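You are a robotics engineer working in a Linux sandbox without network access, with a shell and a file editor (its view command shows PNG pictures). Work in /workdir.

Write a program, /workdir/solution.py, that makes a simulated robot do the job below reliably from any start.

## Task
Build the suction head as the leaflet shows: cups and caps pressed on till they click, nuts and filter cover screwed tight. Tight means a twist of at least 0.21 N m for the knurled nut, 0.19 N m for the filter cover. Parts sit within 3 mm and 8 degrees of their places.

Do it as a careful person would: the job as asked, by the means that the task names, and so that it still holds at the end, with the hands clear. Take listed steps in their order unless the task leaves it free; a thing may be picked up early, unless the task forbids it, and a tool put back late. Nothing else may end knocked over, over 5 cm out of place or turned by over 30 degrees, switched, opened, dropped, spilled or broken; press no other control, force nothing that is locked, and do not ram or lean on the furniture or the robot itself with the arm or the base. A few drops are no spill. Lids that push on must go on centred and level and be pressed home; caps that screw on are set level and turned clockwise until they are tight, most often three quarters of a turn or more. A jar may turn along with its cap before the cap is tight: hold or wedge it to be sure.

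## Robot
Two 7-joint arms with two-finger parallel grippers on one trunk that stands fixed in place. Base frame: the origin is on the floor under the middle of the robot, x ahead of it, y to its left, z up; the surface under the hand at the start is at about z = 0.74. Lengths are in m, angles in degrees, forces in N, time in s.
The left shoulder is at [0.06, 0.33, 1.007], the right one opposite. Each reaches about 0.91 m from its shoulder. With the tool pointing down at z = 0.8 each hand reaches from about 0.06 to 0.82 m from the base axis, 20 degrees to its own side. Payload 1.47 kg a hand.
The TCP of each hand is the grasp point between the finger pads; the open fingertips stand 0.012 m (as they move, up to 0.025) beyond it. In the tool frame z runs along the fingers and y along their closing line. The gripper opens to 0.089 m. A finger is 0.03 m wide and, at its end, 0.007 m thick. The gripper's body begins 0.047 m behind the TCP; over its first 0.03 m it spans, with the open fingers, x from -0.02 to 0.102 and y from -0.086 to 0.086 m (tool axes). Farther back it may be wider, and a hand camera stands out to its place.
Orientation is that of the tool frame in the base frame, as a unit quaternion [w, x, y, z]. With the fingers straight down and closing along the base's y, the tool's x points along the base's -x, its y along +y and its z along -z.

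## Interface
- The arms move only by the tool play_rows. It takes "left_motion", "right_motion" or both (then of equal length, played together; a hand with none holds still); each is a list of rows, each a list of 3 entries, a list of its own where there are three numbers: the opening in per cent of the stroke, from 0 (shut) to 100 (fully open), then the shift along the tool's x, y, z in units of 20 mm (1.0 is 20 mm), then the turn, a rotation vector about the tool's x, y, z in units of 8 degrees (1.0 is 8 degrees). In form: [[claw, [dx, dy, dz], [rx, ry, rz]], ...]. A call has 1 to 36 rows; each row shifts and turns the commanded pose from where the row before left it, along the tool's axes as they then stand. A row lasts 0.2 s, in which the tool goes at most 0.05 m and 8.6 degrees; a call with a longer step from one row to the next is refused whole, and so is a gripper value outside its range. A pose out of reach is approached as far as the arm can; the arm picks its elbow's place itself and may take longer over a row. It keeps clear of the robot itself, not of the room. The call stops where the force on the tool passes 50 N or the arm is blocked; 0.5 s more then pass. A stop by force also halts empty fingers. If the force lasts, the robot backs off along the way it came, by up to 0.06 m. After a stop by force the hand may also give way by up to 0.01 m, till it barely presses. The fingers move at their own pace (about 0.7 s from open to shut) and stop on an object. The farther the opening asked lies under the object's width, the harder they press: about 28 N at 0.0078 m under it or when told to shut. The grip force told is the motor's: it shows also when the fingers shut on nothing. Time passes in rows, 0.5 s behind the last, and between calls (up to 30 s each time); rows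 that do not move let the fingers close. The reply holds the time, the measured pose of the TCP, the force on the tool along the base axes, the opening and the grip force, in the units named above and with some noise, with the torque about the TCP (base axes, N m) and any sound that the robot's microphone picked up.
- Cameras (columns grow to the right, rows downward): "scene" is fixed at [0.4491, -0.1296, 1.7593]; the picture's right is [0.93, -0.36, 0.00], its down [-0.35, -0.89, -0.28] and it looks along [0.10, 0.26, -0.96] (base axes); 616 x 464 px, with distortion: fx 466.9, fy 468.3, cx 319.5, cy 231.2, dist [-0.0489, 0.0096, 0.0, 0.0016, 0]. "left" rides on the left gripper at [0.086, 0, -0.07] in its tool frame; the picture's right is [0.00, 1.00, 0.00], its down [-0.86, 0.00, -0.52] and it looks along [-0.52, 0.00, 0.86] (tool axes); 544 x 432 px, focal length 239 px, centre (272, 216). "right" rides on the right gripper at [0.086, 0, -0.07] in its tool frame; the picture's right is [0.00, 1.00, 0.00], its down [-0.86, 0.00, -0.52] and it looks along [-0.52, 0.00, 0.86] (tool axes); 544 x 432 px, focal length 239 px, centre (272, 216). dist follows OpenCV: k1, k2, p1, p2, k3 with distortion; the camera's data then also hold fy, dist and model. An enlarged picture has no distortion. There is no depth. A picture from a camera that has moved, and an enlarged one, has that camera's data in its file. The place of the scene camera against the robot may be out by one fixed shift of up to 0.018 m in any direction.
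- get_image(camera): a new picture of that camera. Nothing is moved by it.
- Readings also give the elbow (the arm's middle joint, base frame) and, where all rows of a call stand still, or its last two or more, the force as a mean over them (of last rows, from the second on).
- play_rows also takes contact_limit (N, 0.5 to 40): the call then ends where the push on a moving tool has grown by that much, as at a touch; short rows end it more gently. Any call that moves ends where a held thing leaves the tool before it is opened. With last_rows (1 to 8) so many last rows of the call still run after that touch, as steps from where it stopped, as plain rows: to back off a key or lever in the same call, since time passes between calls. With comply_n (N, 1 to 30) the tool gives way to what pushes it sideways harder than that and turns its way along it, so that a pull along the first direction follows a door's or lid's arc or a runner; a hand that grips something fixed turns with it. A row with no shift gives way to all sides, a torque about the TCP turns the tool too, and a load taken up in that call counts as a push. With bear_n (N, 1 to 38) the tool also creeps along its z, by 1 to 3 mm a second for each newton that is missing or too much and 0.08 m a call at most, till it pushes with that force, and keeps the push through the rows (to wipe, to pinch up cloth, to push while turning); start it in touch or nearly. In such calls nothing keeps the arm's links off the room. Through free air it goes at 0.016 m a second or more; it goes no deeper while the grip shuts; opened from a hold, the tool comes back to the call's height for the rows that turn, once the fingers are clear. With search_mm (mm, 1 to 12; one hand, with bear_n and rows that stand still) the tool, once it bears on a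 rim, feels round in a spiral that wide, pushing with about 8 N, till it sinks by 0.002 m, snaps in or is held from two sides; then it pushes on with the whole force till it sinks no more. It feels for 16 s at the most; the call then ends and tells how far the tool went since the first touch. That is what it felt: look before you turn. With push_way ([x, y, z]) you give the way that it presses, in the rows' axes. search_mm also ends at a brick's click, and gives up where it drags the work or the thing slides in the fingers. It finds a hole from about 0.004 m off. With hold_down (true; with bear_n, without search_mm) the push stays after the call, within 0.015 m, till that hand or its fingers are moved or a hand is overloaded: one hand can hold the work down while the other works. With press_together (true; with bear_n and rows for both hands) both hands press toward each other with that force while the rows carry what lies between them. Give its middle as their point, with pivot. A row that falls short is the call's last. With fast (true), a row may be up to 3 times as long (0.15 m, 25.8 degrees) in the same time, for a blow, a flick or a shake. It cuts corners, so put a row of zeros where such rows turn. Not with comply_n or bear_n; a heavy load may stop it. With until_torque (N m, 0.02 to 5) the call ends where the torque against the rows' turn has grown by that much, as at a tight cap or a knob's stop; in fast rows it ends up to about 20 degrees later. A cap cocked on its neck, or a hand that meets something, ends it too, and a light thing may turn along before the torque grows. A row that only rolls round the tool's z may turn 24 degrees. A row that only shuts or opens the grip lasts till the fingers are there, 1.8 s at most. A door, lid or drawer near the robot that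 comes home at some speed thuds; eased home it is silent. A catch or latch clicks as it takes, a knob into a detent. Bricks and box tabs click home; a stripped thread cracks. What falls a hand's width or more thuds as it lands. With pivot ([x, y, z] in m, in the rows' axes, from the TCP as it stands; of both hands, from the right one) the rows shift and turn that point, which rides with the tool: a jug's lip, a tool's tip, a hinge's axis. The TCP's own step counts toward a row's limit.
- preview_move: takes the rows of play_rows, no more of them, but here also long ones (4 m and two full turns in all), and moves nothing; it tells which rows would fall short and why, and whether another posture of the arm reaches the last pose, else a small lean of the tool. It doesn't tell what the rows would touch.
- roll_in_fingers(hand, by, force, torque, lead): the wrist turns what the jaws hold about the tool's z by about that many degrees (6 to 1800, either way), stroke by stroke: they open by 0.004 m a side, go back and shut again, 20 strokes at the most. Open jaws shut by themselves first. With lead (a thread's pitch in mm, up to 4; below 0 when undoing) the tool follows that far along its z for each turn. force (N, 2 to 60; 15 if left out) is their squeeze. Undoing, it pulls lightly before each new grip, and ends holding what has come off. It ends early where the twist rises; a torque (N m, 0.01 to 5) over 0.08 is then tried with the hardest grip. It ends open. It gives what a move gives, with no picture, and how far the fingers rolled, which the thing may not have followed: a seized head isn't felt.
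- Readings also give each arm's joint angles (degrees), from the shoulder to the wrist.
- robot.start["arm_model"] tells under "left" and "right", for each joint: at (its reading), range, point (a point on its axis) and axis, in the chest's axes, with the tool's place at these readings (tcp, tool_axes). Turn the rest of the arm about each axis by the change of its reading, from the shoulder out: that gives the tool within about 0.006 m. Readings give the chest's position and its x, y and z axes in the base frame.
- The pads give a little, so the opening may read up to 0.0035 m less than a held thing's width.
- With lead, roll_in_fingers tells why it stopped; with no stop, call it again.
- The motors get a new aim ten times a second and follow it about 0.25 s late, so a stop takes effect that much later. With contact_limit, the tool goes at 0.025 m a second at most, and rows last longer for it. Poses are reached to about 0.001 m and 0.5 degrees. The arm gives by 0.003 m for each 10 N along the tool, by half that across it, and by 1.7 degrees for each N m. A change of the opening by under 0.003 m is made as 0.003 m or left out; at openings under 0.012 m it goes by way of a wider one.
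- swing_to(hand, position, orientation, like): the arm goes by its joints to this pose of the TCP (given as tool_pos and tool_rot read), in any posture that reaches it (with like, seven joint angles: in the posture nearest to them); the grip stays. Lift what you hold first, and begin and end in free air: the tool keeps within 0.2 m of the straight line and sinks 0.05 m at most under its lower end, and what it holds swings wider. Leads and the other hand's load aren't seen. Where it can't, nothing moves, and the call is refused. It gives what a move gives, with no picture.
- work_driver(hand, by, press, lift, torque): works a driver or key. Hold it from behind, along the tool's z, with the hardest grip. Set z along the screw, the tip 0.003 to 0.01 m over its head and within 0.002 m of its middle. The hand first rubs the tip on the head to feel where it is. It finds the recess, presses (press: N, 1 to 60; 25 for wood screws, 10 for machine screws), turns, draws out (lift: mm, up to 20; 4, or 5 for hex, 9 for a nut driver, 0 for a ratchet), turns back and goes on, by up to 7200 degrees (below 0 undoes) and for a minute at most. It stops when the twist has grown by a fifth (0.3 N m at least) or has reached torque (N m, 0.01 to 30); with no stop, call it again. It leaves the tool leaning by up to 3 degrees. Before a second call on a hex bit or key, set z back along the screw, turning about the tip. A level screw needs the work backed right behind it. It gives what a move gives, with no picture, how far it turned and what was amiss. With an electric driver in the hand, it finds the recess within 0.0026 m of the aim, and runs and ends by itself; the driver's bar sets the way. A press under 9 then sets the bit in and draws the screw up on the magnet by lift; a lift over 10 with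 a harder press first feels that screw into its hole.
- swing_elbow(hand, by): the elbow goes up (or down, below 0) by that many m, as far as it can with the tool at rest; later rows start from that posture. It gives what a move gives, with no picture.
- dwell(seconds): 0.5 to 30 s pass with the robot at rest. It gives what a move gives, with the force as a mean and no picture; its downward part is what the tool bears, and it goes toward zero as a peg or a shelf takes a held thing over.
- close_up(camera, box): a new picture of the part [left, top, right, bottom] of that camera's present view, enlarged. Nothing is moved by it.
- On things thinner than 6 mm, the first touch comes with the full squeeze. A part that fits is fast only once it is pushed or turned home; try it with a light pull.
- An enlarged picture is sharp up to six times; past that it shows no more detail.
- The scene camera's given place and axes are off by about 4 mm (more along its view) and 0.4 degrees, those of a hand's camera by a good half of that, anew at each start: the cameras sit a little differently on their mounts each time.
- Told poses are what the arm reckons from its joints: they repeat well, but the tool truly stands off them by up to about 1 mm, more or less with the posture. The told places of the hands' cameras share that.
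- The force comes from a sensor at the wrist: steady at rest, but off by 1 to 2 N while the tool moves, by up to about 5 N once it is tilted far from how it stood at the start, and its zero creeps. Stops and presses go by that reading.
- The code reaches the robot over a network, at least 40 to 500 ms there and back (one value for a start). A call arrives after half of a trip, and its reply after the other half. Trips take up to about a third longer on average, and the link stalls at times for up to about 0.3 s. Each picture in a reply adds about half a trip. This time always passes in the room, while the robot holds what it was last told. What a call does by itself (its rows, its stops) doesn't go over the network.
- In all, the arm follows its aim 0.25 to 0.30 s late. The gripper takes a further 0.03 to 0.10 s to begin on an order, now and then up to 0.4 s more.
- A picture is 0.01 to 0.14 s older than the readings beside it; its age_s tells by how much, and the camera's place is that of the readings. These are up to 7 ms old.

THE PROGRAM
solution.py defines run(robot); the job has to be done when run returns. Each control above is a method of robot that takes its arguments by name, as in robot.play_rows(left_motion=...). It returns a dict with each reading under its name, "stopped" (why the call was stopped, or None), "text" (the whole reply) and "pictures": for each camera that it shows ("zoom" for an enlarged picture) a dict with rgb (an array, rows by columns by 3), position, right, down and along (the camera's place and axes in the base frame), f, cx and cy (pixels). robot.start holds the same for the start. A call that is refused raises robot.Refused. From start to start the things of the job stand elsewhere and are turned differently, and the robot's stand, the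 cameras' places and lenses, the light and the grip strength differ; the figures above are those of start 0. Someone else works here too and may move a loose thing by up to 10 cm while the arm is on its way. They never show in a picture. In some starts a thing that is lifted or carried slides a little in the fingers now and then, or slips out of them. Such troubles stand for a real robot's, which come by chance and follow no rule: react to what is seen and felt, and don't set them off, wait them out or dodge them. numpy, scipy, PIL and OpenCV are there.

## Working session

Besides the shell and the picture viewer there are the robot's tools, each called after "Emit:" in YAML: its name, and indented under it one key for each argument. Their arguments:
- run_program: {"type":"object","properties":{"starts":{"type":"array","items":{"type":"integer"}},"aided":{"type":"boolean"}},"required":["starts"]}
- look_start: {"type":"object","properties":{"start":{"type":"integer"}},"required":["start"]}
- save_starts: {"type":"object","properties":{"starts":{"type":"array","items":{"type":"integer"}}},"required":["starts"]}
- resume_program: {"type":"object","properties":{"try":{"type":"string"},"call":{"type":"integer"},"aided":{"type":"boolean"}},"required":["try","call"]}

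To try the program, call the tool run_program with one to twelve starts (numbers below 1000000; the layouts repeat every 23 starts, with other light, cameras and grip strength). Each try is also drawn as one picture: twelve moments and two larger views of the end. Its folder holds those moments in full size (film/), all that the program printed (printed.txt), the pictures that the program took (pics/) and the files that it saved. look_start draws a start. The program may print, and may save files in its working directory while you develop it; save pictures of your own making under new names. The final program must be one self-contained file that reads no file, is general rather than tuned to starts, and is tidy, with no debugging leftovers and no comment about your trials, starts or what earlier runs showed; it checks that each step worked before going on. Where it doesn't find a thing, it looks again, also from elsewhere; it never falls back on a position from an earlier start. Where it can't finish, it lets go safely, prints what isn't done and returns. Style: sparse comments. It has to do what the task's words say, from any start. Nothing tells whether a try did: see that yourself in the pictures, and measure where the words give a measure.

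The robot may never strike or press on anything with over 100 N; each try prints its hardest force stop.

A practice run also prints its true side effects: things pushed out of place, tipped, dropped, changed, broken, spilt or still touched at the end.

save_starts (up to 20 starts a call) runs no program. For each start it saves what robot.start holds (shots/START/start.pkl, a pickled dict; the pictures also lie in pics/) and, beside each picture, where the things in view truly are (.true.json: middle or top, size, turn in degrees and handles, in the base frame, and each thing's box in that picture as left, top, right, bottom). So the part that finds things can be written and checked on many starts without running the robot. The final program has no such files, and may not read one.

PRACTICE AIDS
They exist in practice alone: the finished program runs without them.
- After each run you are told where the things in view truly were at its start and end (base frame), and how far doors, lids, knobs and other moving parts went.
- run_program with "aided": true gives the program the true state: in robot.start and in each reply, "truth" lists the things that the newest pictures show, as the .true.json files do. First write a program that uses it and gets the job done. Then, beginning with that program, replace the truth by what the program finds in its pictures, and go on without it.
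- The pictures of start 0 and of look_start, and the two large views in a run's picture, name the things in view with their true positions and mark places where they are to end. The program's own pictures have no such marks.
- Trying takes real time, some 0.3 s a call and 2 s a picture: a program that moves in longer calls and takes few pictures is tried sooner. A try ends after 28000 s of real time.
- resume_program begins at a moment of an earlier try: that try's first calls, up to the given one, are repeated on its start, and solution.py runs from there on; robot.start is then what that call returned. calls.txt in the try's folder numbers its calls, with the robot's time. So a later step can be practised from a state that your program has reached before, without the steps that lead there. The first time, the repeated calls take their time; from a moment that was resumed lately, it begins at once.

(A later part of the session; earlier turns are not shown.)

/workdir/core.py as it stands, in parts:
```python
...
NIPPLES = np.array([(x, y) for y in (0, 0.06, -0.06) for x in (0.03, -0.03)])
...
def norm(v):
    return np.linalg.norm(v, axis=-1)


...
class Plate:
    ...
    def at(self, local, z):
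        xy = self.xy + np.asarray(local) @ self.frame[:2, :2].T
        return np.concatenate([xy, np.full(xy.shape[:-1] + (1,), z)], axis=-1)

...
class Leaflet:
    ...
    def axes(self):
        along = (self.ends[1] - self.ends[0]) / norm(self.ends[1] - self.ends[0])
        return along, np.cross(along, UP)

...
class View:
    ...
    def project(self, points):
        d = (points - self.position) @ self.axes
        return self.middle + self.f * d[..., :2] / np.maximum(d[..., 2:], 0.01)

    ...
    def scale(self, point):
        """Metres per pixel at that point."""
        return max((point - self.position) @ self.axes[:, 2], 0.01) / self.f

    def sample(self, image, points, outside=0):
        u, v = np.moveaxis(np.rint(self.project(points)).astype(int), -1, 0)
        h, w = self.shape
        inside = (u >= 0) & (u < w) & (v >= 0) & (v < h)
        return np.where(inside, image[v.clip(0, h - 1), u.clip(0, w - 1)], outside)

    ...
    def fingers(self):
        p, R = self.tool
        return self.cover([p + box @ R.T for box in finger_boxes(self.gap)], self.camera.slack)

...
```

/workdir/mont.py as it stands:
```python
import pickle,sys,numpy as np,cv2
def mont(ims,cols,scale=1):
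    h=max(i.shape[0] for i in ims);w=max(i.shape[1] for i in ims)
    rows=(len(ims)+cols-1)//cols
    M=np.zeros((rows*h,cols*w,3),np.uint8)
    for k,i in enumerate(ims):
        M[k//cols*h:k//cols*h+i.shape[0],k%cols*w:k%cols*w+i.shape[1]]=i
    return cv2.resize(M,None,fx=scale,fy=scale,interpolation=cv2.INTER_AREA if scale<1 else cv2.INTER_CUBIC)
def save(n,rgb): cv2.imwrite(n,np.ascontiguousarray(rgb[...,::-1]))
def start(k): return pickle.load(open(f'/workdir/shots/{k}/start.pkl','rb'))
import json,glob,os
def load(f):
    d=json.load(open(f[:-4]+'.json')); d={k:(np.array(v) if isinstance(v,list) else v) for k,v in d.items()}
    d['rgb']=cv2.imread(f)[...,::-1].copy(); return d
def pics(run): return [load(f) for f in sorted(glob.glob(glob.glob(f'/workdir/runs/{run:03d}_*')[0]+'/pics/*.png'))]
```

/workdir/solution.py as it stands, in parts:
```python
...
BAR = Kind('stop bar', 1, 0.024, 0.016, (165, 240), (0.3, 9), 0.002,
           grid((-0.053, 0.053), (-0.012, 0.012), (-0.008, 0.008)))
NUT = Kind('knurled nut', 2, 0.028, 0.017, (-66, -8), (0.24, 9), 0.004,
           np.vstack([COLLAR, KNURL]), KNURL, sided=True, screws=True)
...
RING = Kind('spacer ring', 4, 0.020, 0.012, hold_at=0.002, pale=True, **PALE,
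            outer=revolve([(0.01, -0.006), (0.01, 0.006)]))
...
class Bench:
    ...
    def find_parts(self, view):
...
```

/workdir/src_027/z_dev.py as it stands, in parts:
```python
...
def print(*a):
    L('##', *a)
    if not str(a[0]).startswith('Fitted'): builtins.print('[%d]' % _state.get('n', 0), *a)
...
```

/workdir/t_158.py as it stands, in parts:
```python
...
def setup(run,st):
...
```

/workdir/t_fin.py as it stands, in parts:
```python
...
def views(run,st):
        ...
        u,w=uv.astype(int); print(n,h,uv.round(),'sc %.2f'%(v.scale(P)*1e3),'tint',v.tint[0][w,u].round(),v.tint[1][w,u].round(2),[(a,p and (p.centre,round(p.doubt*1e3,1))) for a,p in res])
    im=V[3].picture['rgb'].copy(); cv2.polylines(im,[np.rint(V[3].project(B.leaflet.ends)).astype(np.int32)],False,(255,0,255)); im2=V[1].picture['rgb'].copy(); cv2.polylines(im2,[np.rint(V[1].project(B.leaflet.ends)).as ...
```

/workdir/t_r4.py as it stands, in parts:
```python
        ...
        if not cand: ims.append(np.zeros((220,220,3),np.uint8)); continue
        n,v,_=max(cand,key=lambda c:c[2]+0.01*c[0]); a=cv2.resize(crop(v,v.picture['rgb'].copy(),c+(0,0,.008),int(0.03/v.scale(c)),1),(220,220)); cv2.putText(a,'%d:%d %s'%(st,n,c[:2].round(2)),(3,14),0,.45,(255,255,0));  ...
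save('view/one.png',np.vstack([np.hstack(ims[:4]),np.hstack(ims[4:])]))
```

Emit:
run_program:
  starts: [166,167,168,169,170,171,172,173,174,175,176,188]

```text
start 166: the program ran to its end; ended at 1037 s after 480 calls; force stops 0; side effects: none; picture: runs/031_start166/film.png
truly, at the start (base frame, m): spacer ring middle [0.445, 0.02, 0.746], turned 61.0 degrees; spacer ring middle [0.622, 0.286, 0.746], turned -37.0 degrees; spacer ring middle [0.703, 0.091, 0.746], turned 33.0 degrees; spacer ring middle [0.732, 0.282, 0.746], turned 55.0 degrees; stop bar middle [0.718, -0.061, 0.748], turned 101.0 degrees; air filter middle [0.672, -0.207, 0.757], turned 81.0 degrees; suction cup middle [0.563, -0.249, 0.757], turned -15.0 degrees; suction cup middle [0.723, -0.261, 0.757], turned 27.0 degrees; suction cup middle [0.478, -0.108, 0.757], turned -4.0 degrees; suction cup middle [0.694, -0.375, 0.757], turned 4.0 degrees; blanking cap middle [0.69, -0.14, 0.748], turned 46.0 degrees; knurled nut middle [0.495, 0.096, 0.748], turned -63.0 degrees; blanking cap middle [0.709, 0.033, 0.748], turned -10.0 degrees; knurled nut middle [0.564, 0.189, 0.748], turned 34.0 degrees; filter cover middle [0.79, 0.02, 0.766], turned 74.0 degrees
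truly, at the end (base frame, m): spacer ring middle [0.57, 0.085, 0.789], turned 62.0 degrees; spacer ring middle [0.63, -0.035, 0.789], turned -37.0 degrees; spacer ring middle [0.631, 0.085, 0.789], turned 33.0 degrees; spacer ring middle [0.57, -0.035, 0.789], turned 55.0 degrees; stop bar middle [0.601, 0.145, 0.786], turned 90.0 degrees; air filter middle [0.6, -0.115, 0.804], turned 81.0 degrees; suction cup middle [0.57, 0.085, 0.812], turned -15.0 degrees; suction cup middle [0.57, -0.035, 0.812], turned -19.0 degrees; suction cup middle [0.63, 0.085, 0.812], turned -2.0 degrees; suction cup middle [0.63, -0.035, 0.812], turned -1.0 degrees; blanking cap middle [0.57, 0.025, 0.797], turned -55.0 degrees; knurled nut middle [0.566, 0.145, 0.802], turned -104.0 degrees; blanking cap middle [0.63, 0.025, 0.797], turned -142.0 degrees; knurled nut middle [0.634, 0.145, 0.802], turned -79.0 degrees; filter cover middle [0.6, -0.115, 0.805], turned 113.0 degrees
Fitted: stop bar.
Fitted: knurled nut.
Fitted: knurled nut.
Fitted: blanking cap.
Fitted: blanking cap.
Fitted: spacer ring.
Fitted: spacer ring.
Fitted: spacer ring.
Fitted: spacer ring.
Fitted: suction cup.
Fitted: suction cup.
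The suction cup has not found its seat; feeling for it.
Fitted: suction cup.
Fitted: suction cup.
Fitted: air filter.
Fitted: filter cover.
The suction head is built.

start 167: the program ran to its end; ended at 1118 s after 459 calls; force stops 0; side effects: none; picture: runs/031_start167/film.png
truly, at the start (base frame, m): spacer ring middle [0.765, 0.122, 0.746], turned -167.0 degrees; spacer ring middle [0.758, 0.327, 0.746], turned -3.0 degrees; spacer ring middle [0.781, 0.41, 0.746], turned -171.0 degrees; spacer ring middle [0.488, 0.129, 0.746], turned -53.0 degrees; stop bar middle [0.786, 0.212, 0.748], turned -129.0 degrees; air filter middle [0.716, -0.118, 0.757], turned 141.0 degrees; suction cup middle [0.754, -0.228, 0.757], turned 0.0 degrees; suction cup middle [0.488, -0.125, 0.757], turned 151.0 degrees; suction cup middle [0.654, -0.149, 0.757], turned 129.0 degrees; suction cup middle [0.586, -0.266, 0.757], turned -151.0 degrees; blanking cap middle [0.759, 0.067, 0.748], turned -175.0 degrees; knurled nut middle [0.546, 0.317, 0.748], turned -46.0 degrees; blanking cap middle [0.462, 0.017, 0.748], turned 2.0 degrees; knurled nut middle [0.434, 0.224, 0.748], turned 82.0 degrees; filter cover middle [0.373, -0.134, 0.766], turned 4.0 degrees
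truly, at the end (base frame, m): spacer ring middle [0.63, 0.134, 0.789], turned -167.0 degrees; spacer ring middle [0.63, 0.015, 0.789], turned -4.0 degrees; spacer ring middle [0.57, 0.014, 0.789], turned -171.0 degrees; spacer ring middle [0.571, 0.135, 0.789], turned -53.0 degrees; stop bar middle [0.6, 0.195, 0.786], turned -90.0 degrees; air filter middle [0.6, -0.065, 0.804], turned 142.0 degrees; suction cup middle [0.63, 0.015, 0.812], turned -2.0 degrees; suction cup middle [0.57, 0.015, 0.812], turned 180.0 degrees; suction cup middle [0.63, 0.135, 0.812], turned -146.0 degrees; suction cup middle [0.57, 0.135, 0.812], turned -150.0 degrees; blanking cap middle [0.57, 0.075, 0.797], turned 85.0 degrees; knurled nut middle [0.634, 0.195, 0.802], turned -87.0 degrees; blanking cap middle [0.63, 0.075, 0.797], turned -70.0 degrees; knurled nut middle [0.566, 0.195, 0.802], turned 36.0 degrees; filter cover middle [0.6, -0.065, 0.805], turned 8.0 degrees
Fitted: stop bar.
Fitted: knurled nut.
Fitted: knurled nut.
Fitted: blanking cap.
Fitted: blanking cap.
Fitted: spacer ring.
Fitted: spacer ring.
Fitted: spacer ring.
Fitted: spacer ring.
The suction cup has not found its seat; feeling for it.
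Fitted: suction cup.
Fitted: suction cup.
Fitted: suction cup.
Fitted: suction cup.
Fitted: air filter.
Fitted: filter cover.
The suction head is built.

start 168: the program ran to its end; ended at 928 s after 434 calls; force stops 0; side effects: none; picture: runs/031_start168/film.png
truly, at the start (base frame, m): spacer ring middle [0.72, 0.141, 0.746], turned -26.0 degrees; spacer ring middle [0.487, 0.088, 0.746], turned 118.0 degrees; spacer ring middle [0.55, 0.234, 0.746], turned 4.0 degrees; spacer ring middle [0.712, -0.054, 0.746], turned 81.0 degrees; stop bar middle [0.76, -0.001, 0.748], turned -98.0 degrees; air filter middle [0.534, -0.277, 0.757], turned 105.0 degrees; suction cup middle [0.688, -0.44, 0.757], turned 68.0 degrees; suction cup middle [0.353, -0.328, 0.757], turned 26.0 degrees; suction cup middle [0.407, -0.125, 0.757], turned -38.0 degrees; suction cup middle [0.493, -0.161, 0.757], turned -178.0 degrees; blanking cap middle [0.667, -0.296, 0.748], turned 67.0 degrees; knurled nut middle [0.579, 0.374, 0.748], turned -21.0 degrees; blanking cap middle [0.484, -0.011, 0.748], turned -10.0 degrees; knurled nut middle [0.451, 0.278, 0.748], turned 152.0 degrees; filter cover middle [0.5, -0.396, 0.766], turned 96.0 degrees
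truly, at the end (base frame, m): spacer ring middle [0.631, -0.085, 0.789], turned -25.0 degrees; spacer ring middle [0.57, 0.035, 0.789], turned 148.0 degrees; spacer ring middle [0.57, -0.085, 0.789], turned 5.0 degrees; spacer ring middle [0.629, 0.035, 0.789], turned 82.0 degrees; stop bar middle [0.6, 0.094, 0.786], turned -90.0 degrees; air filter middle [0.601, -0.165, 0.804], turned 106.0 degrees; suction cup middle [0.63, -0.085, 0.812], turned 71.0 degrees; suction cup middle [0.57, -0.085, 0.812], turned 27.0 degrees; suction cup middle [0.57, 0.035, 0.812], turned -36.0 degrees; suction cup middle [0.63, 0.035, 0.812], turned -179.0 degrees; blanking cap middle [0.63, -0.025, 0.797], turned -113.0 degrees; knurled nut middle [0.566, 0.095, 0.802], turned -6.0 degrees; blanking cap middle [0.57, -0.025, 0.797], turned 151.0 degrees; knurled nut middle [0.634, 0.095, 0.802], turned 125.0 degrees; filter cover middle [0.6, -0.165, 0.805], turned 106.0 degrees
Fitted: stop bar.
Fitted: knurled nut.
Fitted: knurled nut.
Fitted: blanking cap.
The blanking cap has not found its seat; feeling for it.
Fitted: blanking cap.
The spacer ring has not found its seat; feeling for it.
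Fitted: spacer ring.
Fitted: spacer ring.
Fitted: spacer ring.
Fitted: spacer ring.
The suction cup has not found its seat; feeling for it.
Fitted: suction cup.
The suction cup has not found its seat; feeling for it.
Fitted: suction cup.
The suction cup has not found its seat; feeling for it.
Fitted: suction cup.
Fitted: suction cup.
Fitted: air filter.
Fitted: filter cover.
The suction head is built.

start 169: the program ran to its end; ended at 1190 s after 523 calls; force stops 0; side effects: none; picture: runs/031_start169/film.png
truly, at the start (base frame, m): spacer ring middle [0.675, 0.315, 0.746], turned 77.0 degrees; spacer ring middle [0.692, 0.383, 0.746], turned -54.0 degrees; spacer ring middle [0.592, 0.453, 0.746], turned -142.0 degrees; spacer ring middle [0.785, 0.344, 0.746], turned 103.0 degrees; stop bar middle [0.461, 0.376, 0.748], turned 53.0 degrees; air filter middle [0.721, -0.116, 0.757], turned -97.0 degrees; suction cup middle [0.741, 0.028, 0.757], turned -62.0 degrees; suction cup middle [0.739, -0.234, 0.757], turned 115.0 degrees; suction cup middle [0.471, 0.038, 0.757], turned -10.0 degrees; suction cup middle [0.465, -0.319, 0.757], turned 74.0 degrees; blanking cap middle [0.569, 0.288, 0.748], turned -128.0 degrees; knurled nut middle [0.741, 0.19, 0.748], turned -7.0 degrees; blanking cap middle [0.467, -0.219, 0.748], turned 37.0 degrees; knurled nut middle [0.365, 0.128, 0.748], turned 110.0 degrees; filter cover middle [0.568, -0.21, 0.766], turned -36.0 degrees
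truly, at the end (base frame, m): spacer ring middle [0.57, 0.015, 0.789], turned -142.0 degrees; stop bar middle [0.6, 0.195, 0.786], turned 90.0 degrees; air filter middle [0.6, -0.065, 0.804], turned -96.0 degrees; suction cup middle [0.63, 0.135, 0.812], turned -54.0 degrees; suction cup middle [0.63, 0.015, 0.812], turned 108.0 degrees; suction cup middle [0.57, 0.135, 0.812], turned -15.0 degrees; suction cup middle [0.57, 0.015, 0.812], turned 72.0 degrees; blanking cap middle [0.63, 0.075, 0.797], turned 73.0 degrees; knurled nut middle [0.634, 0.195, 0.802], turned -33.0 degrees; blanking cap middle [0.57, 0.075, 0.797], turned -130.0 degrees; knurled nut middle [0.566, 0.195, 0.802], turned 39.0 degrees; filter cover middle [0.6, -0.065, 0.805], turned -26.0 degrees
Setback: the fingers did not close on the stop bar.
Setback: the stop bar slipped out of the fingers.
Fitted: stop bar.
Fitted: knurled nut.
Fitted: knurled nut.
Fitted: blanking cap.
Fitted: blanking cap.
Fitted: spacer ring.
Fitted: spacer ring.
Fitted: spacer ring.
Fitted: spacer ring.
The suction cup has not found its seat; feeling for it.
Fitted: suction cup.
The suction cup has not found its seat; feeling for it.
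Fitted: suction cup.
The suction cup has not found its seat; feeling for it.
Fitted: suction cup.
Setback: the suction cup has slid in the fingers.
The suction cup has not found its seat; feeling for it.
Fitted: suction cup.
Fitted: air filter.
Fitted: filter cover.
The suction head is built.

start 170: the program ran to its end; ended at 1233 s after 482 calls; force stops 0; side effects: none; picture: runs/031_start170/film.png
truly, at the start (base frame, m): spacer ring middle [0.775, 0.044, 0.746], turned 12.0 degrees; spacer ring middle [0.759, 0.233, 0.746], turned -24.0 degrees; spacer ring middle [0.688, 0.328, 0.746], turned -66.0 degrees; spacer ring middle [0.387, 0.139, 0.746], turned 66.0 degrees; stop bar middle [0.691, -0.008, 0.748], turned 13.0 degrees; air filter middle [0.671, -0.388, 0.757], turned 165.0 degrees; suction cup middle [0.497, -0.366, 0.757], turned -129.0 degrees; suction cup middle [0.458, -0.22, 0.757], turned 143.0 degrees; suction cup middle [0.682, -0.213, 0.757], turned 168.0 degrees; suction cup middle [0.617, -0.234, 0.757], turned -62.0 degrees; blanking cap middle [0.779, -0.256, 0.748], turned 42.0 degrees; knurled nut middle [0.462, 0.159, 0.748], turned 121.0 degrees; blanking cap middle [0.486, 0.107, 0.748], turned -116.0 degrees; knurled nut middle [0.577, 0.243, 0.748], turned -148.0 degrees; filter cover middle [0.461, -0.026, 0.766], turned -28.0 degrees
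truly, at the end (base frame, m): spacer ring middle [0.63, 0.084, 0.789], turned 7.0 degrees; spacer ring middle [0.63, -0.036, 0.789], turned -24.0 degrees; spacer ring middle [0.57, -0.035, 0.789], turned -66.0 degrees; stop bar middle [0.6, 0.145, 0.786], turned 90.0 degrees; air filter middle [0.601, -0.115, 0.804], turned 165.0 degrees; suction cup middle [0.57, -0.035, 0.812], turned -126.0 degrees; suction cup middle [0.63, -0.035, 0.812], turned 130.0 degrees; suction cup middle [0.63, 0.085, 0.812], turned 165.0 degrees; suction cup middle [0.57, 0.085, 0.812], turned -51.0 degrees; blanking cap middle [0.57, 0.025, 0.797], turned 20.0 degrees; knurled nut middle [0.566, 0.145, 0.802], turned 139.0 degrees; blanking cap middle [0.63, 0.025, 0.797], turned 40.0 degrees; knurled nut middle [0.634, 0.145, 0.802], turned -174.0 degrees; filter cover middle [0.6, -0.115, 0.805], turned -25.0 degrees
Fitted: stop bar.
Fitted: knurled nut.
Fitted: knurled nut.
Fitted: blanking cap.
The blanking cap has not found its seat; feeling for it.
Fitted: blanking cap.
Fitted: spacer ring.
Fitted: spacer ring.
Fitted: spacer ring.
Fitted: spacer ring.
The suction cup has not found its seat; feeling for it.
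Fitted: suction cup.
The suction cup has not found its seat; feeling for it.
Fitted: suction cup.
The suction cup has not found its seat; feeling for it.
Fitted: suction cup.
Fitted: suction cup.
Fitted: air filter.
Fitted: filter cover.
The suction head is built.

start 171: the program ran to its end; ended at 1264 s after 640 calls; force stops 0; side effects: none; picture: runs/031_start171/film.png
truly, at the start (base frame, m): spacer ring middle [0.729, 0.204, 0.746], turned -154.0 degrees; spacer ring middle [0.719, 0.048, 0.746], turned -102.0 degrees; spacer ring middle [0.709, 0.002, 0.746], turned -97.0 degrees; spacer ring middle [0.72, 0.155, 0.746], turned 102.0 degrees; stop bar middle [0.43, 0.018, 0.748], turned 155.0 degrees; air filter middle [0.494, -0.291, 0.757], turned -113.0 degrees; suction cup middle [0.416, -0.101, 0.757], turned -155.0 degrees; suction cup middle [0.515, 0.074, 0.757], turned -129.0 degrees; suction cup middle [0.5, -0.177, 0.757], turned -50.0 degrees; suction cup middle [0.78, -0.221, 0.757], turned -99.0 degrees; blanking cap middle [0.618, 0.201, 0.748], turned -94.0 degrees; knurled nut middle [0.422, 0.118, 0.748], turned -23.0 degrees; blanking cap middle [0.777, -0.306, 0.748], turned 41.0 degrees; knurled nut middle [0.811, 0.002, 0.748], turned 65.0 degrees; filter cover middle [0.673, -0.185, 0.766], turned 102.0 degrees
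truly, at the end (base frame, m): spacer ring middle [0.57, -0.035, 0.789], turned -179.0 degrees; spacer ring middle [0.63, 0.085, 0.789], turned -102.0 degrees; spacer ring middle [0.57, 0.085, 0.789], turned -96.0 degrees; stop bar middle [0.601, 0.145, 0.786], turned 90.0 degrees; air filter middle [0.6, -0.115, 0.804], turned -113.0 degrees; suction cup middle [0.57, 0.085, 0.812], turned -150.0 degrees; suction cup middle [0.63, 0.085, 0.812], turned -129.0 degrees; suction cup middle [0.57, -0.035, 0.812], turned -151.0 degrees; suction cup middle [0.63, -0.035, 0.812], turned -96.0 degrees; blanking cap middle [0.63, 0.025, 0.797], turned 36.0 degrees; knurled nut middle [0.634, 0.145, 0.802], turned -50.0 degrees; blanking cap middle [0.57, 0.025, 0.797], turned -156.0 degrees; knurled nut middle [0.566, 0.145, 0.802], turned 72.0 degrees; filter cover middle [0.6, -0.115, 0.805], turned 109.0 degrees
Setback: the stop bar slipped out of the fingers.
The stop bar has not found its seat; feeling for it.
Fitted: stop bar.
Fitted: knurled nut.
Fitted: knurled nut.
The blanking cap is not where it was; looking again.
The blanking cap has not found its seat; feeling for it.
Fitted: blanking cap.
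The blanking cap has not found its seat; feeling for it.
Fitted: blanking cap.
Fitted: spacer ring.
Fitted: spacer ring.
Fitted: spacer ring.
Fitted: spacer ring.
Fitted: suction cup.
Setback: the suction cup has slid in the fingers.
Setback: the suction cup has slid in the fingers.
Fitted: suction cup.
The suction cup has not found its seat; feeling for it.
Setback: the suction cup did not click.
Fitted: suction cup.
Setback: the suction cup slipped out of the fingers.
Fitted: suction cup.
Fitted: air filter.
Fitted: filter cover.
The suction head is built.

start 172: the program ran to its end; ended at 986 s after 455 calls; force stops 0; side effects: none; picture: runs/031_start172/film.png
truly, at the start (base frame, m): spacer ring middle [0.49, 0.379, 0.746], turned -103.0 degrees; spacer ring middle [0.795, 0.374, 0.746], turned -95.0 degrees; spacer ring middle [0.712, 0.02, 0.746], turned -90.0 degrees; spacer ring middle [0.504, 0.197, 0.746], turned -81.0 degrees; stop bar middle [0.785, 0.492, 0.748], turned 169.0 degrees; air filter middle [0.726, -0.157, 0.757], turned 119.0 degrees; suction cup middle [0.584, -0.234, 0.757], turned 40.0 degrees; suction cup middle [0.508, 0.121, 0.757], turned 3.0 degrees; suction cup middle [0.445, -0.069, 0.757], turned 44.0 degrees; suction cup middle [0.739, -0.042, 0.757], turned 179.0 degrees; blanking cap middle [0.506, -0.107, 0.748], turned -69.0 degrees; knurled nut middle [0.534, 0.301, 0.748], turned -96.0 degrees; blanking cap middle [0.654, -0.112, 0.748], turned 0.0 degrees; knurled nut middle [0.432, 0.399, 0.748], turned 30.0 degrees; filter cover middle [0.443, 0.079, 0.766], turned 24.0 degrees
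truly, at the end (base frame, m): spacer ring middle [0.571, 0.185, 0.789], turned -104.0 degrees; spacer ring middle [0.63, 0.065, 0.789], turned -89.0 degrees; spacer ring middle [0.631, 0.185, 0.789], turned -80.0 degrees; stop bar middle [0.6, 0.245, 0.786], turned 90.0 degrees; air filter middle [0.601, -0.015, 0.804], turned 118.0 degrees; suction cup middle [0.57, 0.065, 0.812], turned 38.0 degrees; suction cup middle [0.63, 0.185, 0.812], turned 1.0 degrees; suction cup middle [0.63, 0.065, 0.812], turned 38.0 degrees; suction cup middle [0.57, 0.185, 0.812], turned -136.0 degrees; blanking cap middle [0.63, 0.125, 0.797], turned 111.0 degrees; knurled nut middle [0.634, 0.245, 0.802], turned -78.0 degrees; blanking cap middle [0.57, 0.125, 0.797], turned 140.0 degrees; knurled nut middle [0.566, 0.245, 0.802], turned 33.0 degrees; filter cover middle [0.6, -0.015, 0.805], turned 26.0 degrees
Fitted: stop bar.
Setback: the fingers did not close on the knurled nut.
Fitted: knurled nut.
Fitted: knurled nut.
Fitted: blanking cap.
Fitted: blanking cap.
Fitted: spacer ring.
Fitted: spacer ring.
Fitted: spacer ring.
Fitted: spacer ring.
Fitted: suction cup.
Fitted: suction cup.
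The suction cup has not found its seat; feeling for it.
Fitted: suction cup.
Fitted: suction cup.
Fitted: air filter.
Fitted: filter cover.
The suction head is built.

start 173: the program ran to its end; ended at 1028 s after 473 calls; force stops 0; side effects: none; picture: runs/031_start173/film.png
truly, at the start (base frame, m): spacer ring middle [0.619, 0.506, 0.746], turned 155.0 degrees; spacer ring middle [0.852, 0.36, 0.746], turned -74.0 degrees; spacer ring middle [0.76, 0.144, 0.746], turned -84.0 degrees; spacer ring middle [0.612, 0.307, 0.746], turned 46.0 degrees; stop bar middle [0.774, -0.012, 0.748], turned -38.0 degrees; air filter middle [0.796, -0.091, 0.757], turned -164.0 degrees; suction cup middle [0.602, -0.224, 0.757], turned -115.0 degrees; suction cup middle [0.79, -0.213, 0.757], turned 155.0 degrees; suction cup middle [0.688, -0.054, 0.757], turned -158.0 degrees; suction cup middle [0.466, -0.166, 0.757], turned -160.0 degrees; blanking cap middle [0.492, -0.114, 0.748], turned -7.0 degrees; knurled nut middle [0.37, 0.298, 0.748], turned 94.0 degrees; blanking cap middle [0.523, 0.224, 0.748], turned -177.0 degrees; knurled nut middle [0.728, 0.254, 0.748], turned -62.0 degrees; filter cover middle [0.49, 0.011, 0.766], turned 31.0 degrees
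truly, at the end (base frame, m): spacer ring middle [0.57, 0.065, 0.789], turned 156.0 degrees; spacer ring middle [0.63, 0.064, 0.789], turned -73.0 degrees; spacer ring middle [0.57, 0.184, 0.789], turned -100.0 degrees; spacer ring middle [0.63, 0.185, 0.789], turned 46.0 degrees; stop bar middle [0.601, 0.245, 0.786], turned -90.0 degrees; air filter middle [0.6, -0.015, 0.804], turned -164.0 degrees; suction cup middle [0.63, 0.065, 0.812], turned -113.0 degrees; suction cup middle [0.57, 0.065, 0.812], turned 154.0 degrees; suction cup middle [0.63, 0.185, 0.812], turned -159.0 degrees; suction cup middle [0.57, 0.185, 0.812], turned -159.0 degrees; blanking cap middle [0.57, 0.125, 0.797], turned 173.0 degrees; knurled nut middle [0.634, 0.245, 0.802], turned 69.0 degrees; blanking cap middle [0.63, 0.125, 0.797], turned -88.0 degrees; knurled nut middle [0.566, 0.245, 0.802], turned -44.0 degrees; filter cover middle [0.6, -0.015, 0.805], turned 34.0 degrees
Fitted: stop bar.
Setback: the fingers did not close on the knurled nut.
Fitted: knurled nut.
Fitted: knurled nut.
Fitted: blanking cap.
The blanking cap has not found its seat; feeling for it.
Fitted: blanking cap.
Fitted: spacer ring.
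Fitted: spacer ring.
Fitted: spacer ring.
Fitted: spacer ring.
The suction cup has not found its seat; feeling for it.
Fitted: suction cup.
The suction cup has not found its seat; feeling for it.
Fitted: suction cup.
Fitted: suction cup.
Fitted: suction cup.
Fitted: air filter.
Fitted: filter cover.
The suction head is built.

start 174: the program ran to its end; ended at 1025 s after 500 calls; force stops 0; side effects: none; picture: runs/031_start174/film.png
truly, at the start (base frame, m): spacer ring middle [0.511, -0.148, 0.746], turned -130.0 degrees; spacer ring middle [0.692, 0.128, 0.746], turned 152.0 degrees; spacer ring middle [0.778, 0.008, 0.746], turned 86.0 degrees; spacer ring middle [0.733, -0.166, 0.746], turned 167.0 degrees; stop bar middle [0.589, 0.228, 0.748], turned -135.0 degrees; air filter middle [0.772, -0.407, 0.757], turned -152.0 degrees; suction cup middle [0.4, -0.246, 0.757], turned 20.0 degrees; suction cup middle [0.556, -0.237, 0.757], turned -36.0 degrees; suction cup middle [0.731, -0.264, 0.757], turned -169.0 degrees; suction cup middle [0.573, -0.361, 0.757], turned -18.0 degrees; blanking cap middle [0.678, 0.05, 0.748], turned 85.0 degrees; knurled nut middle [0.629, 0.354, 0.748], turned -136.0 degrees; blanking cap middle [0.707, -0.311, 0.748], turned -168.0 degrees; knurled nut middle [0.694, -0.085, 0.748], turned -175.0 degrees; filter cover middle [0.476, -0.221, 0.766], turned -43.0 degrees
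truly, at the end (base frame, m): spacer ring middle [0.57, 0.035, 0.789], turned -131.0 degrees; spacer ring middle [0.63, 0.035, 0.789], turned 152.0 degrees; spacer ring middle [0.57, -0.085, 0.789], turned 86.0 degrees; spacer ring middle [0.631, -0.085, 0.789], turned 173.0 degrees; stop bar middle [0.6, 0.095, 0.786], turned -90.0 degrees; air filter middle [0.6, -0.165, 0.804], turned -159.0 degrees; suction cup middle [0.57, -0.085, 0.812], turned 9.0 degrees; suction cup middle [0.63, -0.085, 0.812], turned -34.0 degrees; suction cup middle [0.63, 0.035, 0.812], turned -169.0 degrees; suction cup middle [0.57, 0.035, 0.812], turned -16.0 degrees; blanking cap middle [0.57, -0.025, 0.797], turned -77.0 degrees; knurled nut middle [0.634, 0.095, 0.802], turned -177.0 degrees; blanking cap middle [0.63, -0.025, 0.797], turned 50.0 degrees; knurled nut middle [0.566, 0.095, 0.802], turned 158.0 degrees; filter cover middle [0.6, -0.165, 0.805], turned -37.0 degrees
Fitted: stop bar.
Fitted: knurled nut.
Fitted: knurled nut.
Fitted: blanking cap.
Fitted: blanking cap.
Fitted: spacer ring.
Fitted: spacer ring.
Setback: the fingers did not close on the spacer ring.
Fitted: spacer ring.
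Fitted: spacer ring.
Fitted: suction cup.
Fitted: suction cup.
The suction cup is not where it was; looking again.
The suction cup has not found its seat; feeling for it.
Fitted: suction cup.
Fitted: suction cup.
Fitted: air filter.
Fitted: filter cover.
The suction head is built.

start 175: the program ran to its end; ended at 1260 s after 606 calls; force stops 0; side effects: none; picture: runs/031_start175/film.png
truly, at the start (base frame, m): spacer ring middle [0.391, 0.266, 0.746], turned -94.0 degrees; spacer ring middle [0.764, -0.092, 0.746], turned -80.0 degrees; spacer ring middle [0.783, -0.045, 0.746], turned -84.0 degrees; spacer ring middle [0.798, 0.127, 0.746], turned -46.0 degrees; stop bar middle [0.715, -0.195, 0.748], turned -167.0 degrees; air filter middle [0.433, -0.346, 0.757], turned 81.0 degrees; suction cup middle [0.556, -0.182, 0.758], turned -164.0 degrees; suction cup middle [0.622, -0.24, 0.757], turned -112.0 degrees; suction cup middle [0.507, 0.071, 0.757], turned 36.0 degrees; suction cup middle [0.765, -0.353, 0.757], turned 141.0 degrees; blanking cap middle [0.393, 0.071, 0.748], turned -50.0 degrees; knurled nut middle [0.424, -0.05, 0.748], turned 95.0 degrees; blanking cap middle [0.335, -0.11, 0.748], turned 51.0 degrees; knurled nut middle [0.661, 0.201, 0.748], turned -103.0 degrees; filter cover middle [0.566, -0.316, 0.766], turned -12.0 degrees
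truly, at the end (base frame, m): spacer ring middle [0.57, -0.035, 0.789], turned -97.0 degrees; spacer ring middle [0.57, 0.085, 0.789], turned -85.0 degrees; spacer ring middle [0.63, 0.085, 0.789], turned -61.0 degrees; stop bar middle [0.601, 0.144, 0.786], turned -90.0 degrees; air filter middle [0.6, -0.115, 0.804], turned 81.0 degrees; suction cup middle [0.57, -0.035, 0.812], turned 83.0 degrees; suction cup middle [0.57, 0.085, 0.812], turned -164.0 degrees; suction cup middle [0.63, 0.085, 0.812], turned 38.0 degrees; suction cup middle [0.63, -0.035, 0.812], turned 117.0 degrees; blanking cap middle [0.63, 0.025, 0.797], turned 17.0 degrees; knurled nut middle [0.566, 0.145, 0.802], turned 110.0 degrees; blanking cap middle [0.57, 0.025, 0.797], turned -129.0 degrees; knurled nut middle [0.634, 0.145, 0.802], turned -174.0 degrees; filter cover middle [0.6, -0.115, 0.805], turned -8.0 degrees
Fitted: stop bar.
Fitted: knurled nut.
Fitted: knurled nut.
Setback: the blanking cap has slid in the fingers.
Setback: the blanking cap slipped out of the fingers.
Fitted: blanking cap.
Fitted: blanking cap.
Fitted: spacer ring.
Fitted: spacer ring.
Fitted: spacer ring.
Fitted: spacer ring.
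The suction cup has not found its seat; feeling for it.
Fitted: suction cup.
The suction cup has not found its seat; feeling for it.
Fitted: suction cup.
Setback: the suction cup slipped out of the fingers.
Fitted: suction cup.
Setback: the suction cup slipped out of the fingers.
Fitted: suction cup.
Fitted: air filter.
Fitted: filter cover.
The suction head is built.

start 176: the program ran to its end; ended at 969 s after 457 calls; force stops 0; side effects: none; picture: runs/031_start176/film.png
truly, at the start (base frame, m): spacer ring middle [0.389, -0.053, 0.746], turned 174.0 degrees; spacer ring middle [0.695, 0.297, 0.746], turned -81.0 degrees; spacer ring middle [0.743, -0.057, 0.746], turned 146.0 degrees; spacer ring middle [0.66, 0.16, 0.746], turned 170.0 degrees; stop bar middle [0.793, 0.232, 0.748], turned 91.0 degrees; air filter middle [0.73, -0.411, 0.757], turned -71.0 degrees; suction cup middle [0.511, 0.025, 0.757], turned -120.0 degrees; suction cup middle [0.627, -0.376, 0.757], turned -68.0 degrees; suction cup middle [0.591, -0.314, 0.757], turned 36.0 degrees; suction cup middle [0.316, -0.264, 0.757], turned 26.0 degrees; blanking cap middle [0.567, 0.157, 0.748], turned -78.0 degrees; knurled nut middle [0.496, 0.174, 0.748], turned 40.0 degrees; blanking cap middle [0.453, -0.153, 0.748], turned -158.0 degrees; knurled nut middle [0.532, 0.091, 0.748], turned -16.0 degrees; filter cover middle [0.741, -0.22, 0.766], turned 110.0 degrees
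truly, at the end (base frame, m): spacer ring middle [0.63, -0.085, 0.789], turned 144.0 degrees; spacer ring middle [0.571, -0.085, 0.789], turned -80.0 degrees; spacer ring middle [0.57, 0.035, 0.789], turned 146.0 degrees; spacer ring middle [0.63, 0.035, 0.789], turned 171.0 degrees; stop bar middle [0.6, 0.095, 0.786], turned 90.0 degrees; air filter middle [0.6, -0.165, 0.804], turned -69.0 degrees; suction cup middle [0.63, 0.035, 0.812], turned -116.0 degrees; suction cup middle [0.63, -0.085, 0.812], turned -71.0 degrees; suction cup middle [0.57, 0.035, 0.812], turned 36.0 degrees; suction cup middle [0.57, -0.085, 0.812], turned 29.0 degrees; blanking cap middle [0.57, -0.025, 0.797], turned 97.0 degrees; knurled nut middle [0.634, 0.095, 0.802], turned 14.0 degrees; blanking cap middle [0.63, -0.025, 0.797], turned 54.0 degrees; knurled nut middle [0.566, 0.095, 0.802], turned -43.0 degrees; filter cover middle [0.6, -0.165, 0.805], turned 113.0 degrees
Fitted: stop bar.
Fitted: knurled nut.
Fitted: knurled nut.
Fitted: blanking cap.
Fitted: blanking cap.
Fitted: spacer ring.
Fitted: spacer ring.
Fitted: spacer ring.
Fitted: spacer ring.
The suction cup has not found its seat; feeling for it.
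Fitted: suction cup.
The suction cup has not found its seat; feeling for it.
Fitted: suction cup.
The suction cup has not found its seat; feeling for it.
Fitted: suction cup.
Fitted: suction cup.
Fitted: air filter.
Fitted: filter cover.
The suction head is built.

start 188: the program ran to its end; ended at 1102 s after 463 calls; force stops 0; side effects: none; picture: runs/031_start188/film.png
truly, at the start (base frame, m): spacer ring middle [0.382, 0.075, 0.746], turned -145.0 degrees; spacer ring middle [0.65, 0.208, 0.746], turned -56.0 degrees; spacer ring middle [0.529, 0.051, 0.746], turned -172.0 degrees; spacer ring middle [0.457, 0.246, 0.746], turned 10.0 degrees; stop bar middle [0.727, -0.122, 0.748], turned 130.0 degrees; air filter middle [0.342, -0.165, 0.757], turned 132.0 degrees; suction cup middle [0.575, -0.202, 0.757], turned 166.0 degrees; suction cup middle [0.42, -0.047, 0.757], turned -137.0 degrees; suction cup middle [0.636, -0.418, 0.757], turned 96.0 degrees; suction cup middle [0.69, -0.281, 0.757], turned 76.0 degrees; blanking cap middle [0.524, -0.083, 0.748], turned 17.0 degrees; knurled nut middle [0.574, 0.307, 0.748], turned -123.0 degrees; blanking cap middle [0.833, -0.274, 0.748], turned 163.0 degrees; knurled nut middle [0.461, 0.078, 0.748], turned -106.0 degrees; filter cover middle [0.612, -0.277, 0.766], turned 91.0 degrees
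truly, at the end (base frame, m): spacer ring middle [0.57, 0.084, 0.789], turned -145.0 degrees; spacer ring middle [0.63, 0.085, 0.789], turned -56.0 degrees; spacer ring middle [0.571, -0.035, 0.789], turned -172.0 degrees; spacer ring middle [0.63, -0.035, 0.789], turned 10.0 degrees; stop bar middle [0.6, 0.144, 0.786], turned 90.0 degrees; air filter middle [0.6, -0.115, 0.804], turned 132.0 degrees; suction cup middle [0.57, 0.085, 0.812], turned 121.0 degrees; suction cup middle [0.63, 0.085, 0.812], turned -142.0 degrees; suction cup middle [0.57, -0.035, 0.812], turned 96.0 degrees; suction cup middle [0.63, -0.035, 0.812], turned 83.0 degrees; blanking cap middle [0.57, 0.025, 0.797], turned -85.0 degrees; knurled nut middle [0.634, 0.145, 0.802], turned -151.0 degrees; blanking cap middle [0.63, 0.025, 0.797], turned -172.0 degrees; knurled nut middle [0.566, 0.145, 0.802], turned -118.0 degrees; filter cover middle [0.6, -0.115, 0.805], turned 94.0 degrees
Fitted: stop bar.
Fitted: knurled nut.
The knurled nut has not found its seat; feeling for it.
Fitted: knurled nut.
Setback: the blanking cap slipped out of the fingers.
Fitted: blanking cap.
Fitted: blanking cap.
Fitted: spacer ring.
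Fitted: spacer ring.
Fitted: spacer ring.
Fitted: spacer ring.
Fitted: suction cup.
The suction cup has not found its seat; feeling for it.
Fitted: suction cup.
Fitted: suction cup.
Fitted: suction cup.
Fitted: air filter.
Fitted: filter cover.
The suction head is built.
```

```bash
cd /workdir && cat > t_r5.py <<'E'
from t_fin import *
rows=[]
for st,py in((169,0.075),(170,0.025),(171,0.025),(172,0.125),(175,0.025)):
    out,get=views(31,st); P=Plate(np.array([0.6,py]),0); ims=[]; V=[(n,get(n,'right')) for n in list(out)[-26:]]
    for xy in NIPPLES[2:]:
        c=P.at(xy,0.789); cand=[]
        for n,v in V:
            uv=v.project(c); r=0.014/v.scale(c); ray=(c-v.position)/norm(c-v.position)
            if r<uv[0]<544-r and r<uv[1]<432-r and not v.sample(v.fingers(),c) and v.scale(c)<0.0009 and (c-v.position)@v.axes[:,2]>0.05: cand.append((n,v,ray[2]))
        good=[k for k in cand if k[2]>-0.8] or cand
        n,v,_=good[-1]; u,w=v.project(c+(0,0,.008)); r=int(0.03/v.scale(c))
        a=cv2.resize(cv2.getRectSubPix(v.picture['rgb'],(2*r,2*r),(float(u),float(w))),(200,200)); cv2.putText(a,'%d:%d %s'%(st,n,c[:2].round(2)),(3,14),0,.42,(255,255,0)); ims.append(a)
    rows.append(np.vstack(ims))
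save('view/one.png',np.hstack(rows))
E
python t_r5.py; ls runs/031_start169/film; head -30 runs/031_start169/calls.txt | cut -c1-200; tail -8 runs/031_start169/calls.txt | cut -c1-260
```

```text
00_0s.png
01_23s.png
02_54s.png
03_85s.png
04_111s.png
05_144s.png
06_297s.png
07_484s.png
08_611s.png
09_758s.png
10_989s.png
11_1190s.png
1 3.6 s swing_to
2 6.9 s swing_to
3 8.2 s dwell
4 8.5 s get_image
5 10.4 s swing_to
6 11.7 s dwell
7 12.1 s get_image
8 14.8 s swing_to
9 17.4 s swing_to
10 18.8 s dwell
11 19.1 s get_image
12 20.9 s swing_to
13 22.2 s dwell
14 22.5 s get_image
15 26.3 s swing_to
16 27.6 s dwell
17 27.9 s close_up
18 30.2 s swing_to
19 31.6 s dwell
20 31.9 s close_up
21 34.2 s swing_to
22 35.5 s dwell
23 35.8 s close_up
24 38.3 s swing_to
25 39.6 s dwell
26 39.9 s close_up
27 42.3 s swing_to
28 43.6 s dwell
29 43.9 s close_up
30 46.2 s swing_to
516 1177.9 s roll_in_fingers
517 1179.0 s play_rows
518 1181.0 s play_rows
519 1182.1 s play_rows
520 1183.2 s play_rows
521 1184.5 s play_rows
522 1185.9 s play_rows
523 1190.1 s swing_to
```

View /workdir/view/one.png

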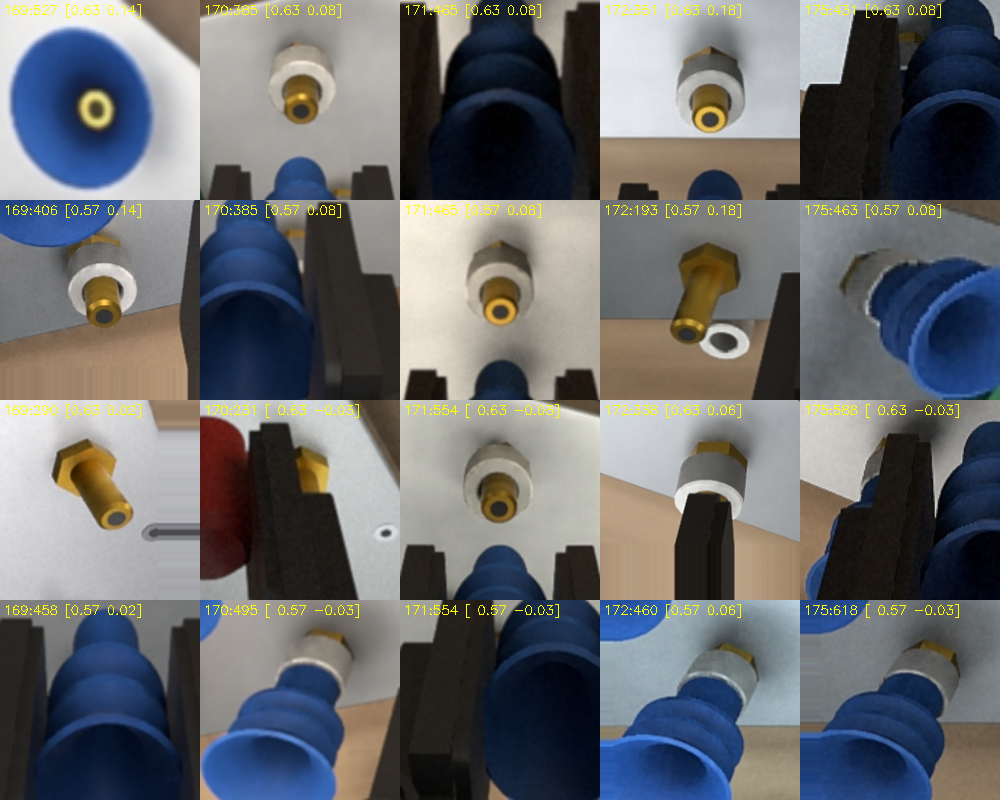

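```bash
cd /workdir && cat > t_r5.py <<'E'
from t_fin import *
ims=[]
for st,xy in((169,(0.63,0.135)),(169,(0.57,0.135)),(169,(0.63,0.015)),(170,(0.57,0.085)),(171,(0.63,-0.035)),(172,(0.57,0.065)),(175,(0.63,-0.035))):
    out,get=views(31,st); c=np.array([*xy,0.789]); cand=[]
    for n in list(out)[-30:]:
        v=get(n,'right'); p,R=v.tool
        if norm((p+R@(0,0,0.025)-c)[:2])<0.025 and v.pixel>1: cand.append((n,v))
    n,v=cand[-1]; u,w=v.project(c+(0,0,.004)); r=int(0.03/v.scale(c))
    a=cv2.resize(cv2.getRectSubPix(v.picture['rgb'],(2*r,2*r),(float(u),float(w))),(220,220)); cv2.putText(a,'%d:%d %s'%(st,n,xy),(3,14),0,.42,(255,255,0)); ims.append(a)
ims.append(ims[0]*0)
save('view/one.png',np.vstack([np.hstack(ims[:4]),np.hstack(ims[4:])]))
E
python t_r5.py
```

```text
(no output)
```

View /workdir/view/one.png

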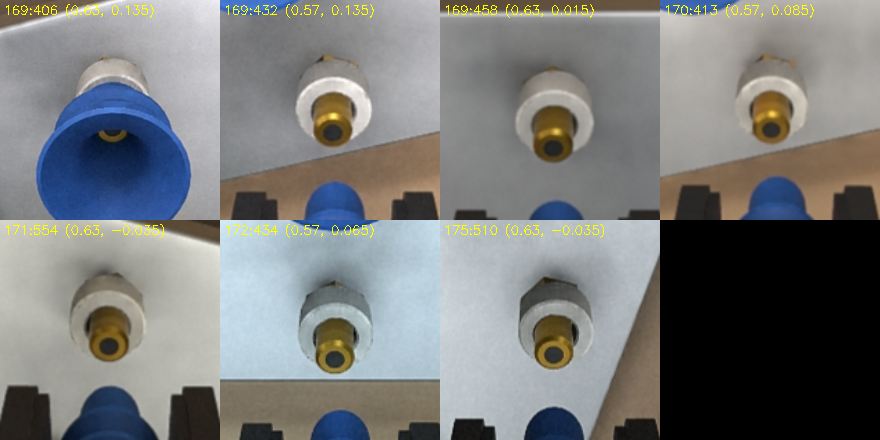

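View /workdir/runs/031_start171/film.png

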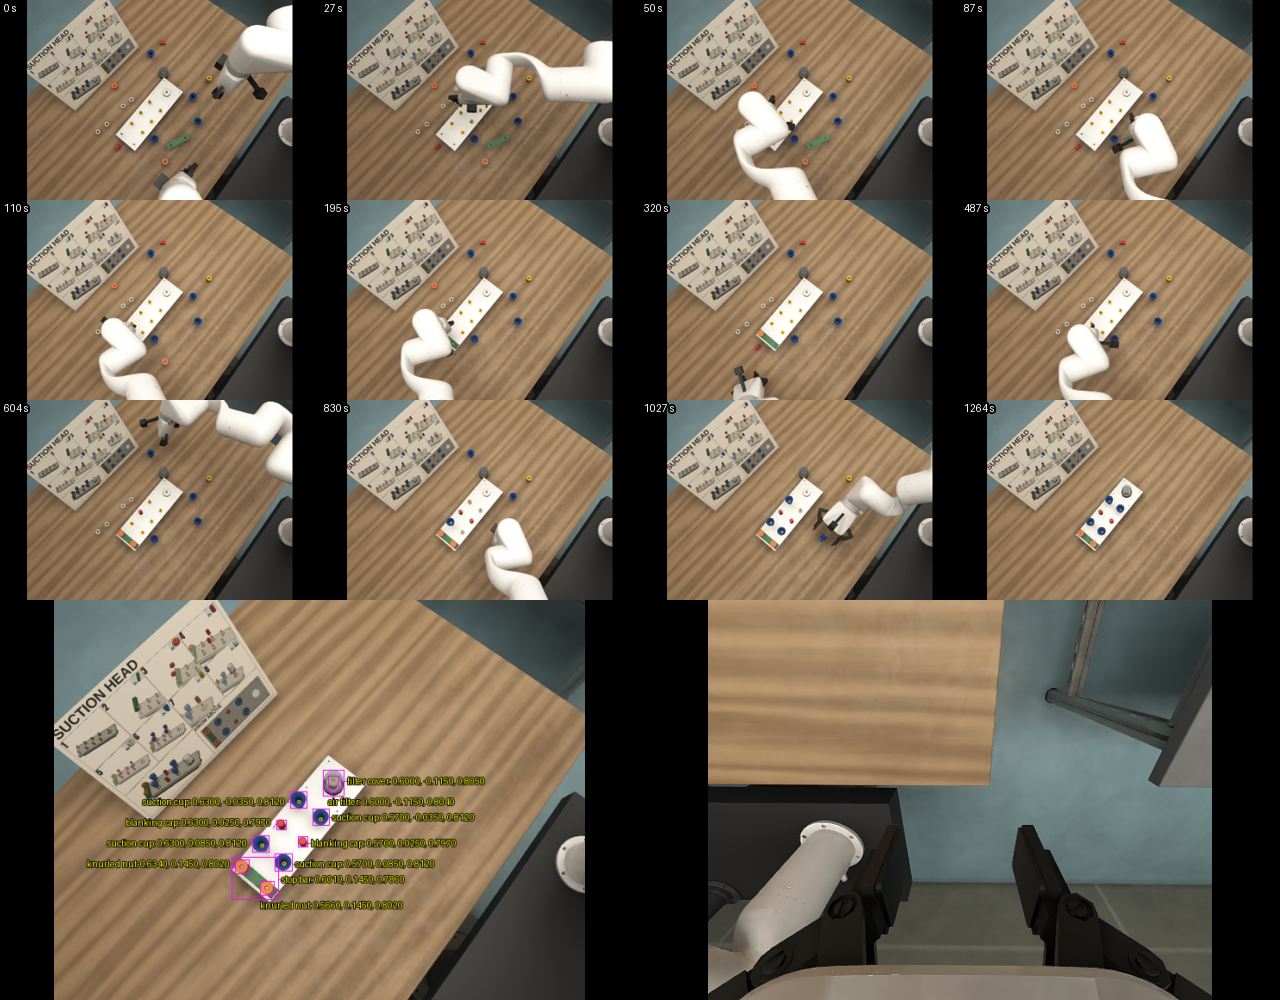

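```bash
cd /workdir && cat > t_miss.py <<'E'
from t_158 import *
for st,kind in((169,BAR),(172,NUT),(173,NUT),(174,RING)):
    out,get,B=setup(31,st); ns=list(out); k=next(i for i in range(16,len(ns)) if out[ns[i]][1]!='zoom'); h=out[ns[k]][1]
    print(st,kind.name)
    for n in ns[k-1:k+2]:
        v=get(n,h); print('  ',n,out[n][1],[p.centre.round(3).tolist() for p in B.find_parts(v) if p.kind is kind])
E
python t_miss.py; cmp solution.py sol_027.py
```

```text
169 stop bar
   67 zoom [[0.463, 0.376, 0.748]]
   79 left [[0.363, 0.372, 0.748]]
   83 zoom [[0.363, 0.371, 0.748]]
172 knurled nut
   89 zoom [[0.533, 0.303, 0.748]]
   101 left [[0.552, 0.373, 0.748], [0.43, 0.401, 0.748]]
   104 zoom [[0.553, 0.373, 0.748], [0.431, 0.4, 0.748]]
173 knurled nut
   114 zoom [[0.729, 0.254, 0.748]]
   125 left [[0.781, 0.227, 0.748], [0.372, 0.299, 0.748]]
   129 zoom [[0.371, 0.299, 0.748]]
174 spacer ring
   325 zoom [[0.734, -0.166, 0.746]]
   336 right [[0.778, 0.009, 0.746], [0.676, -0.108, 0.746]]
   339 zoom [[0.677, -0.108, 0.746]]
```

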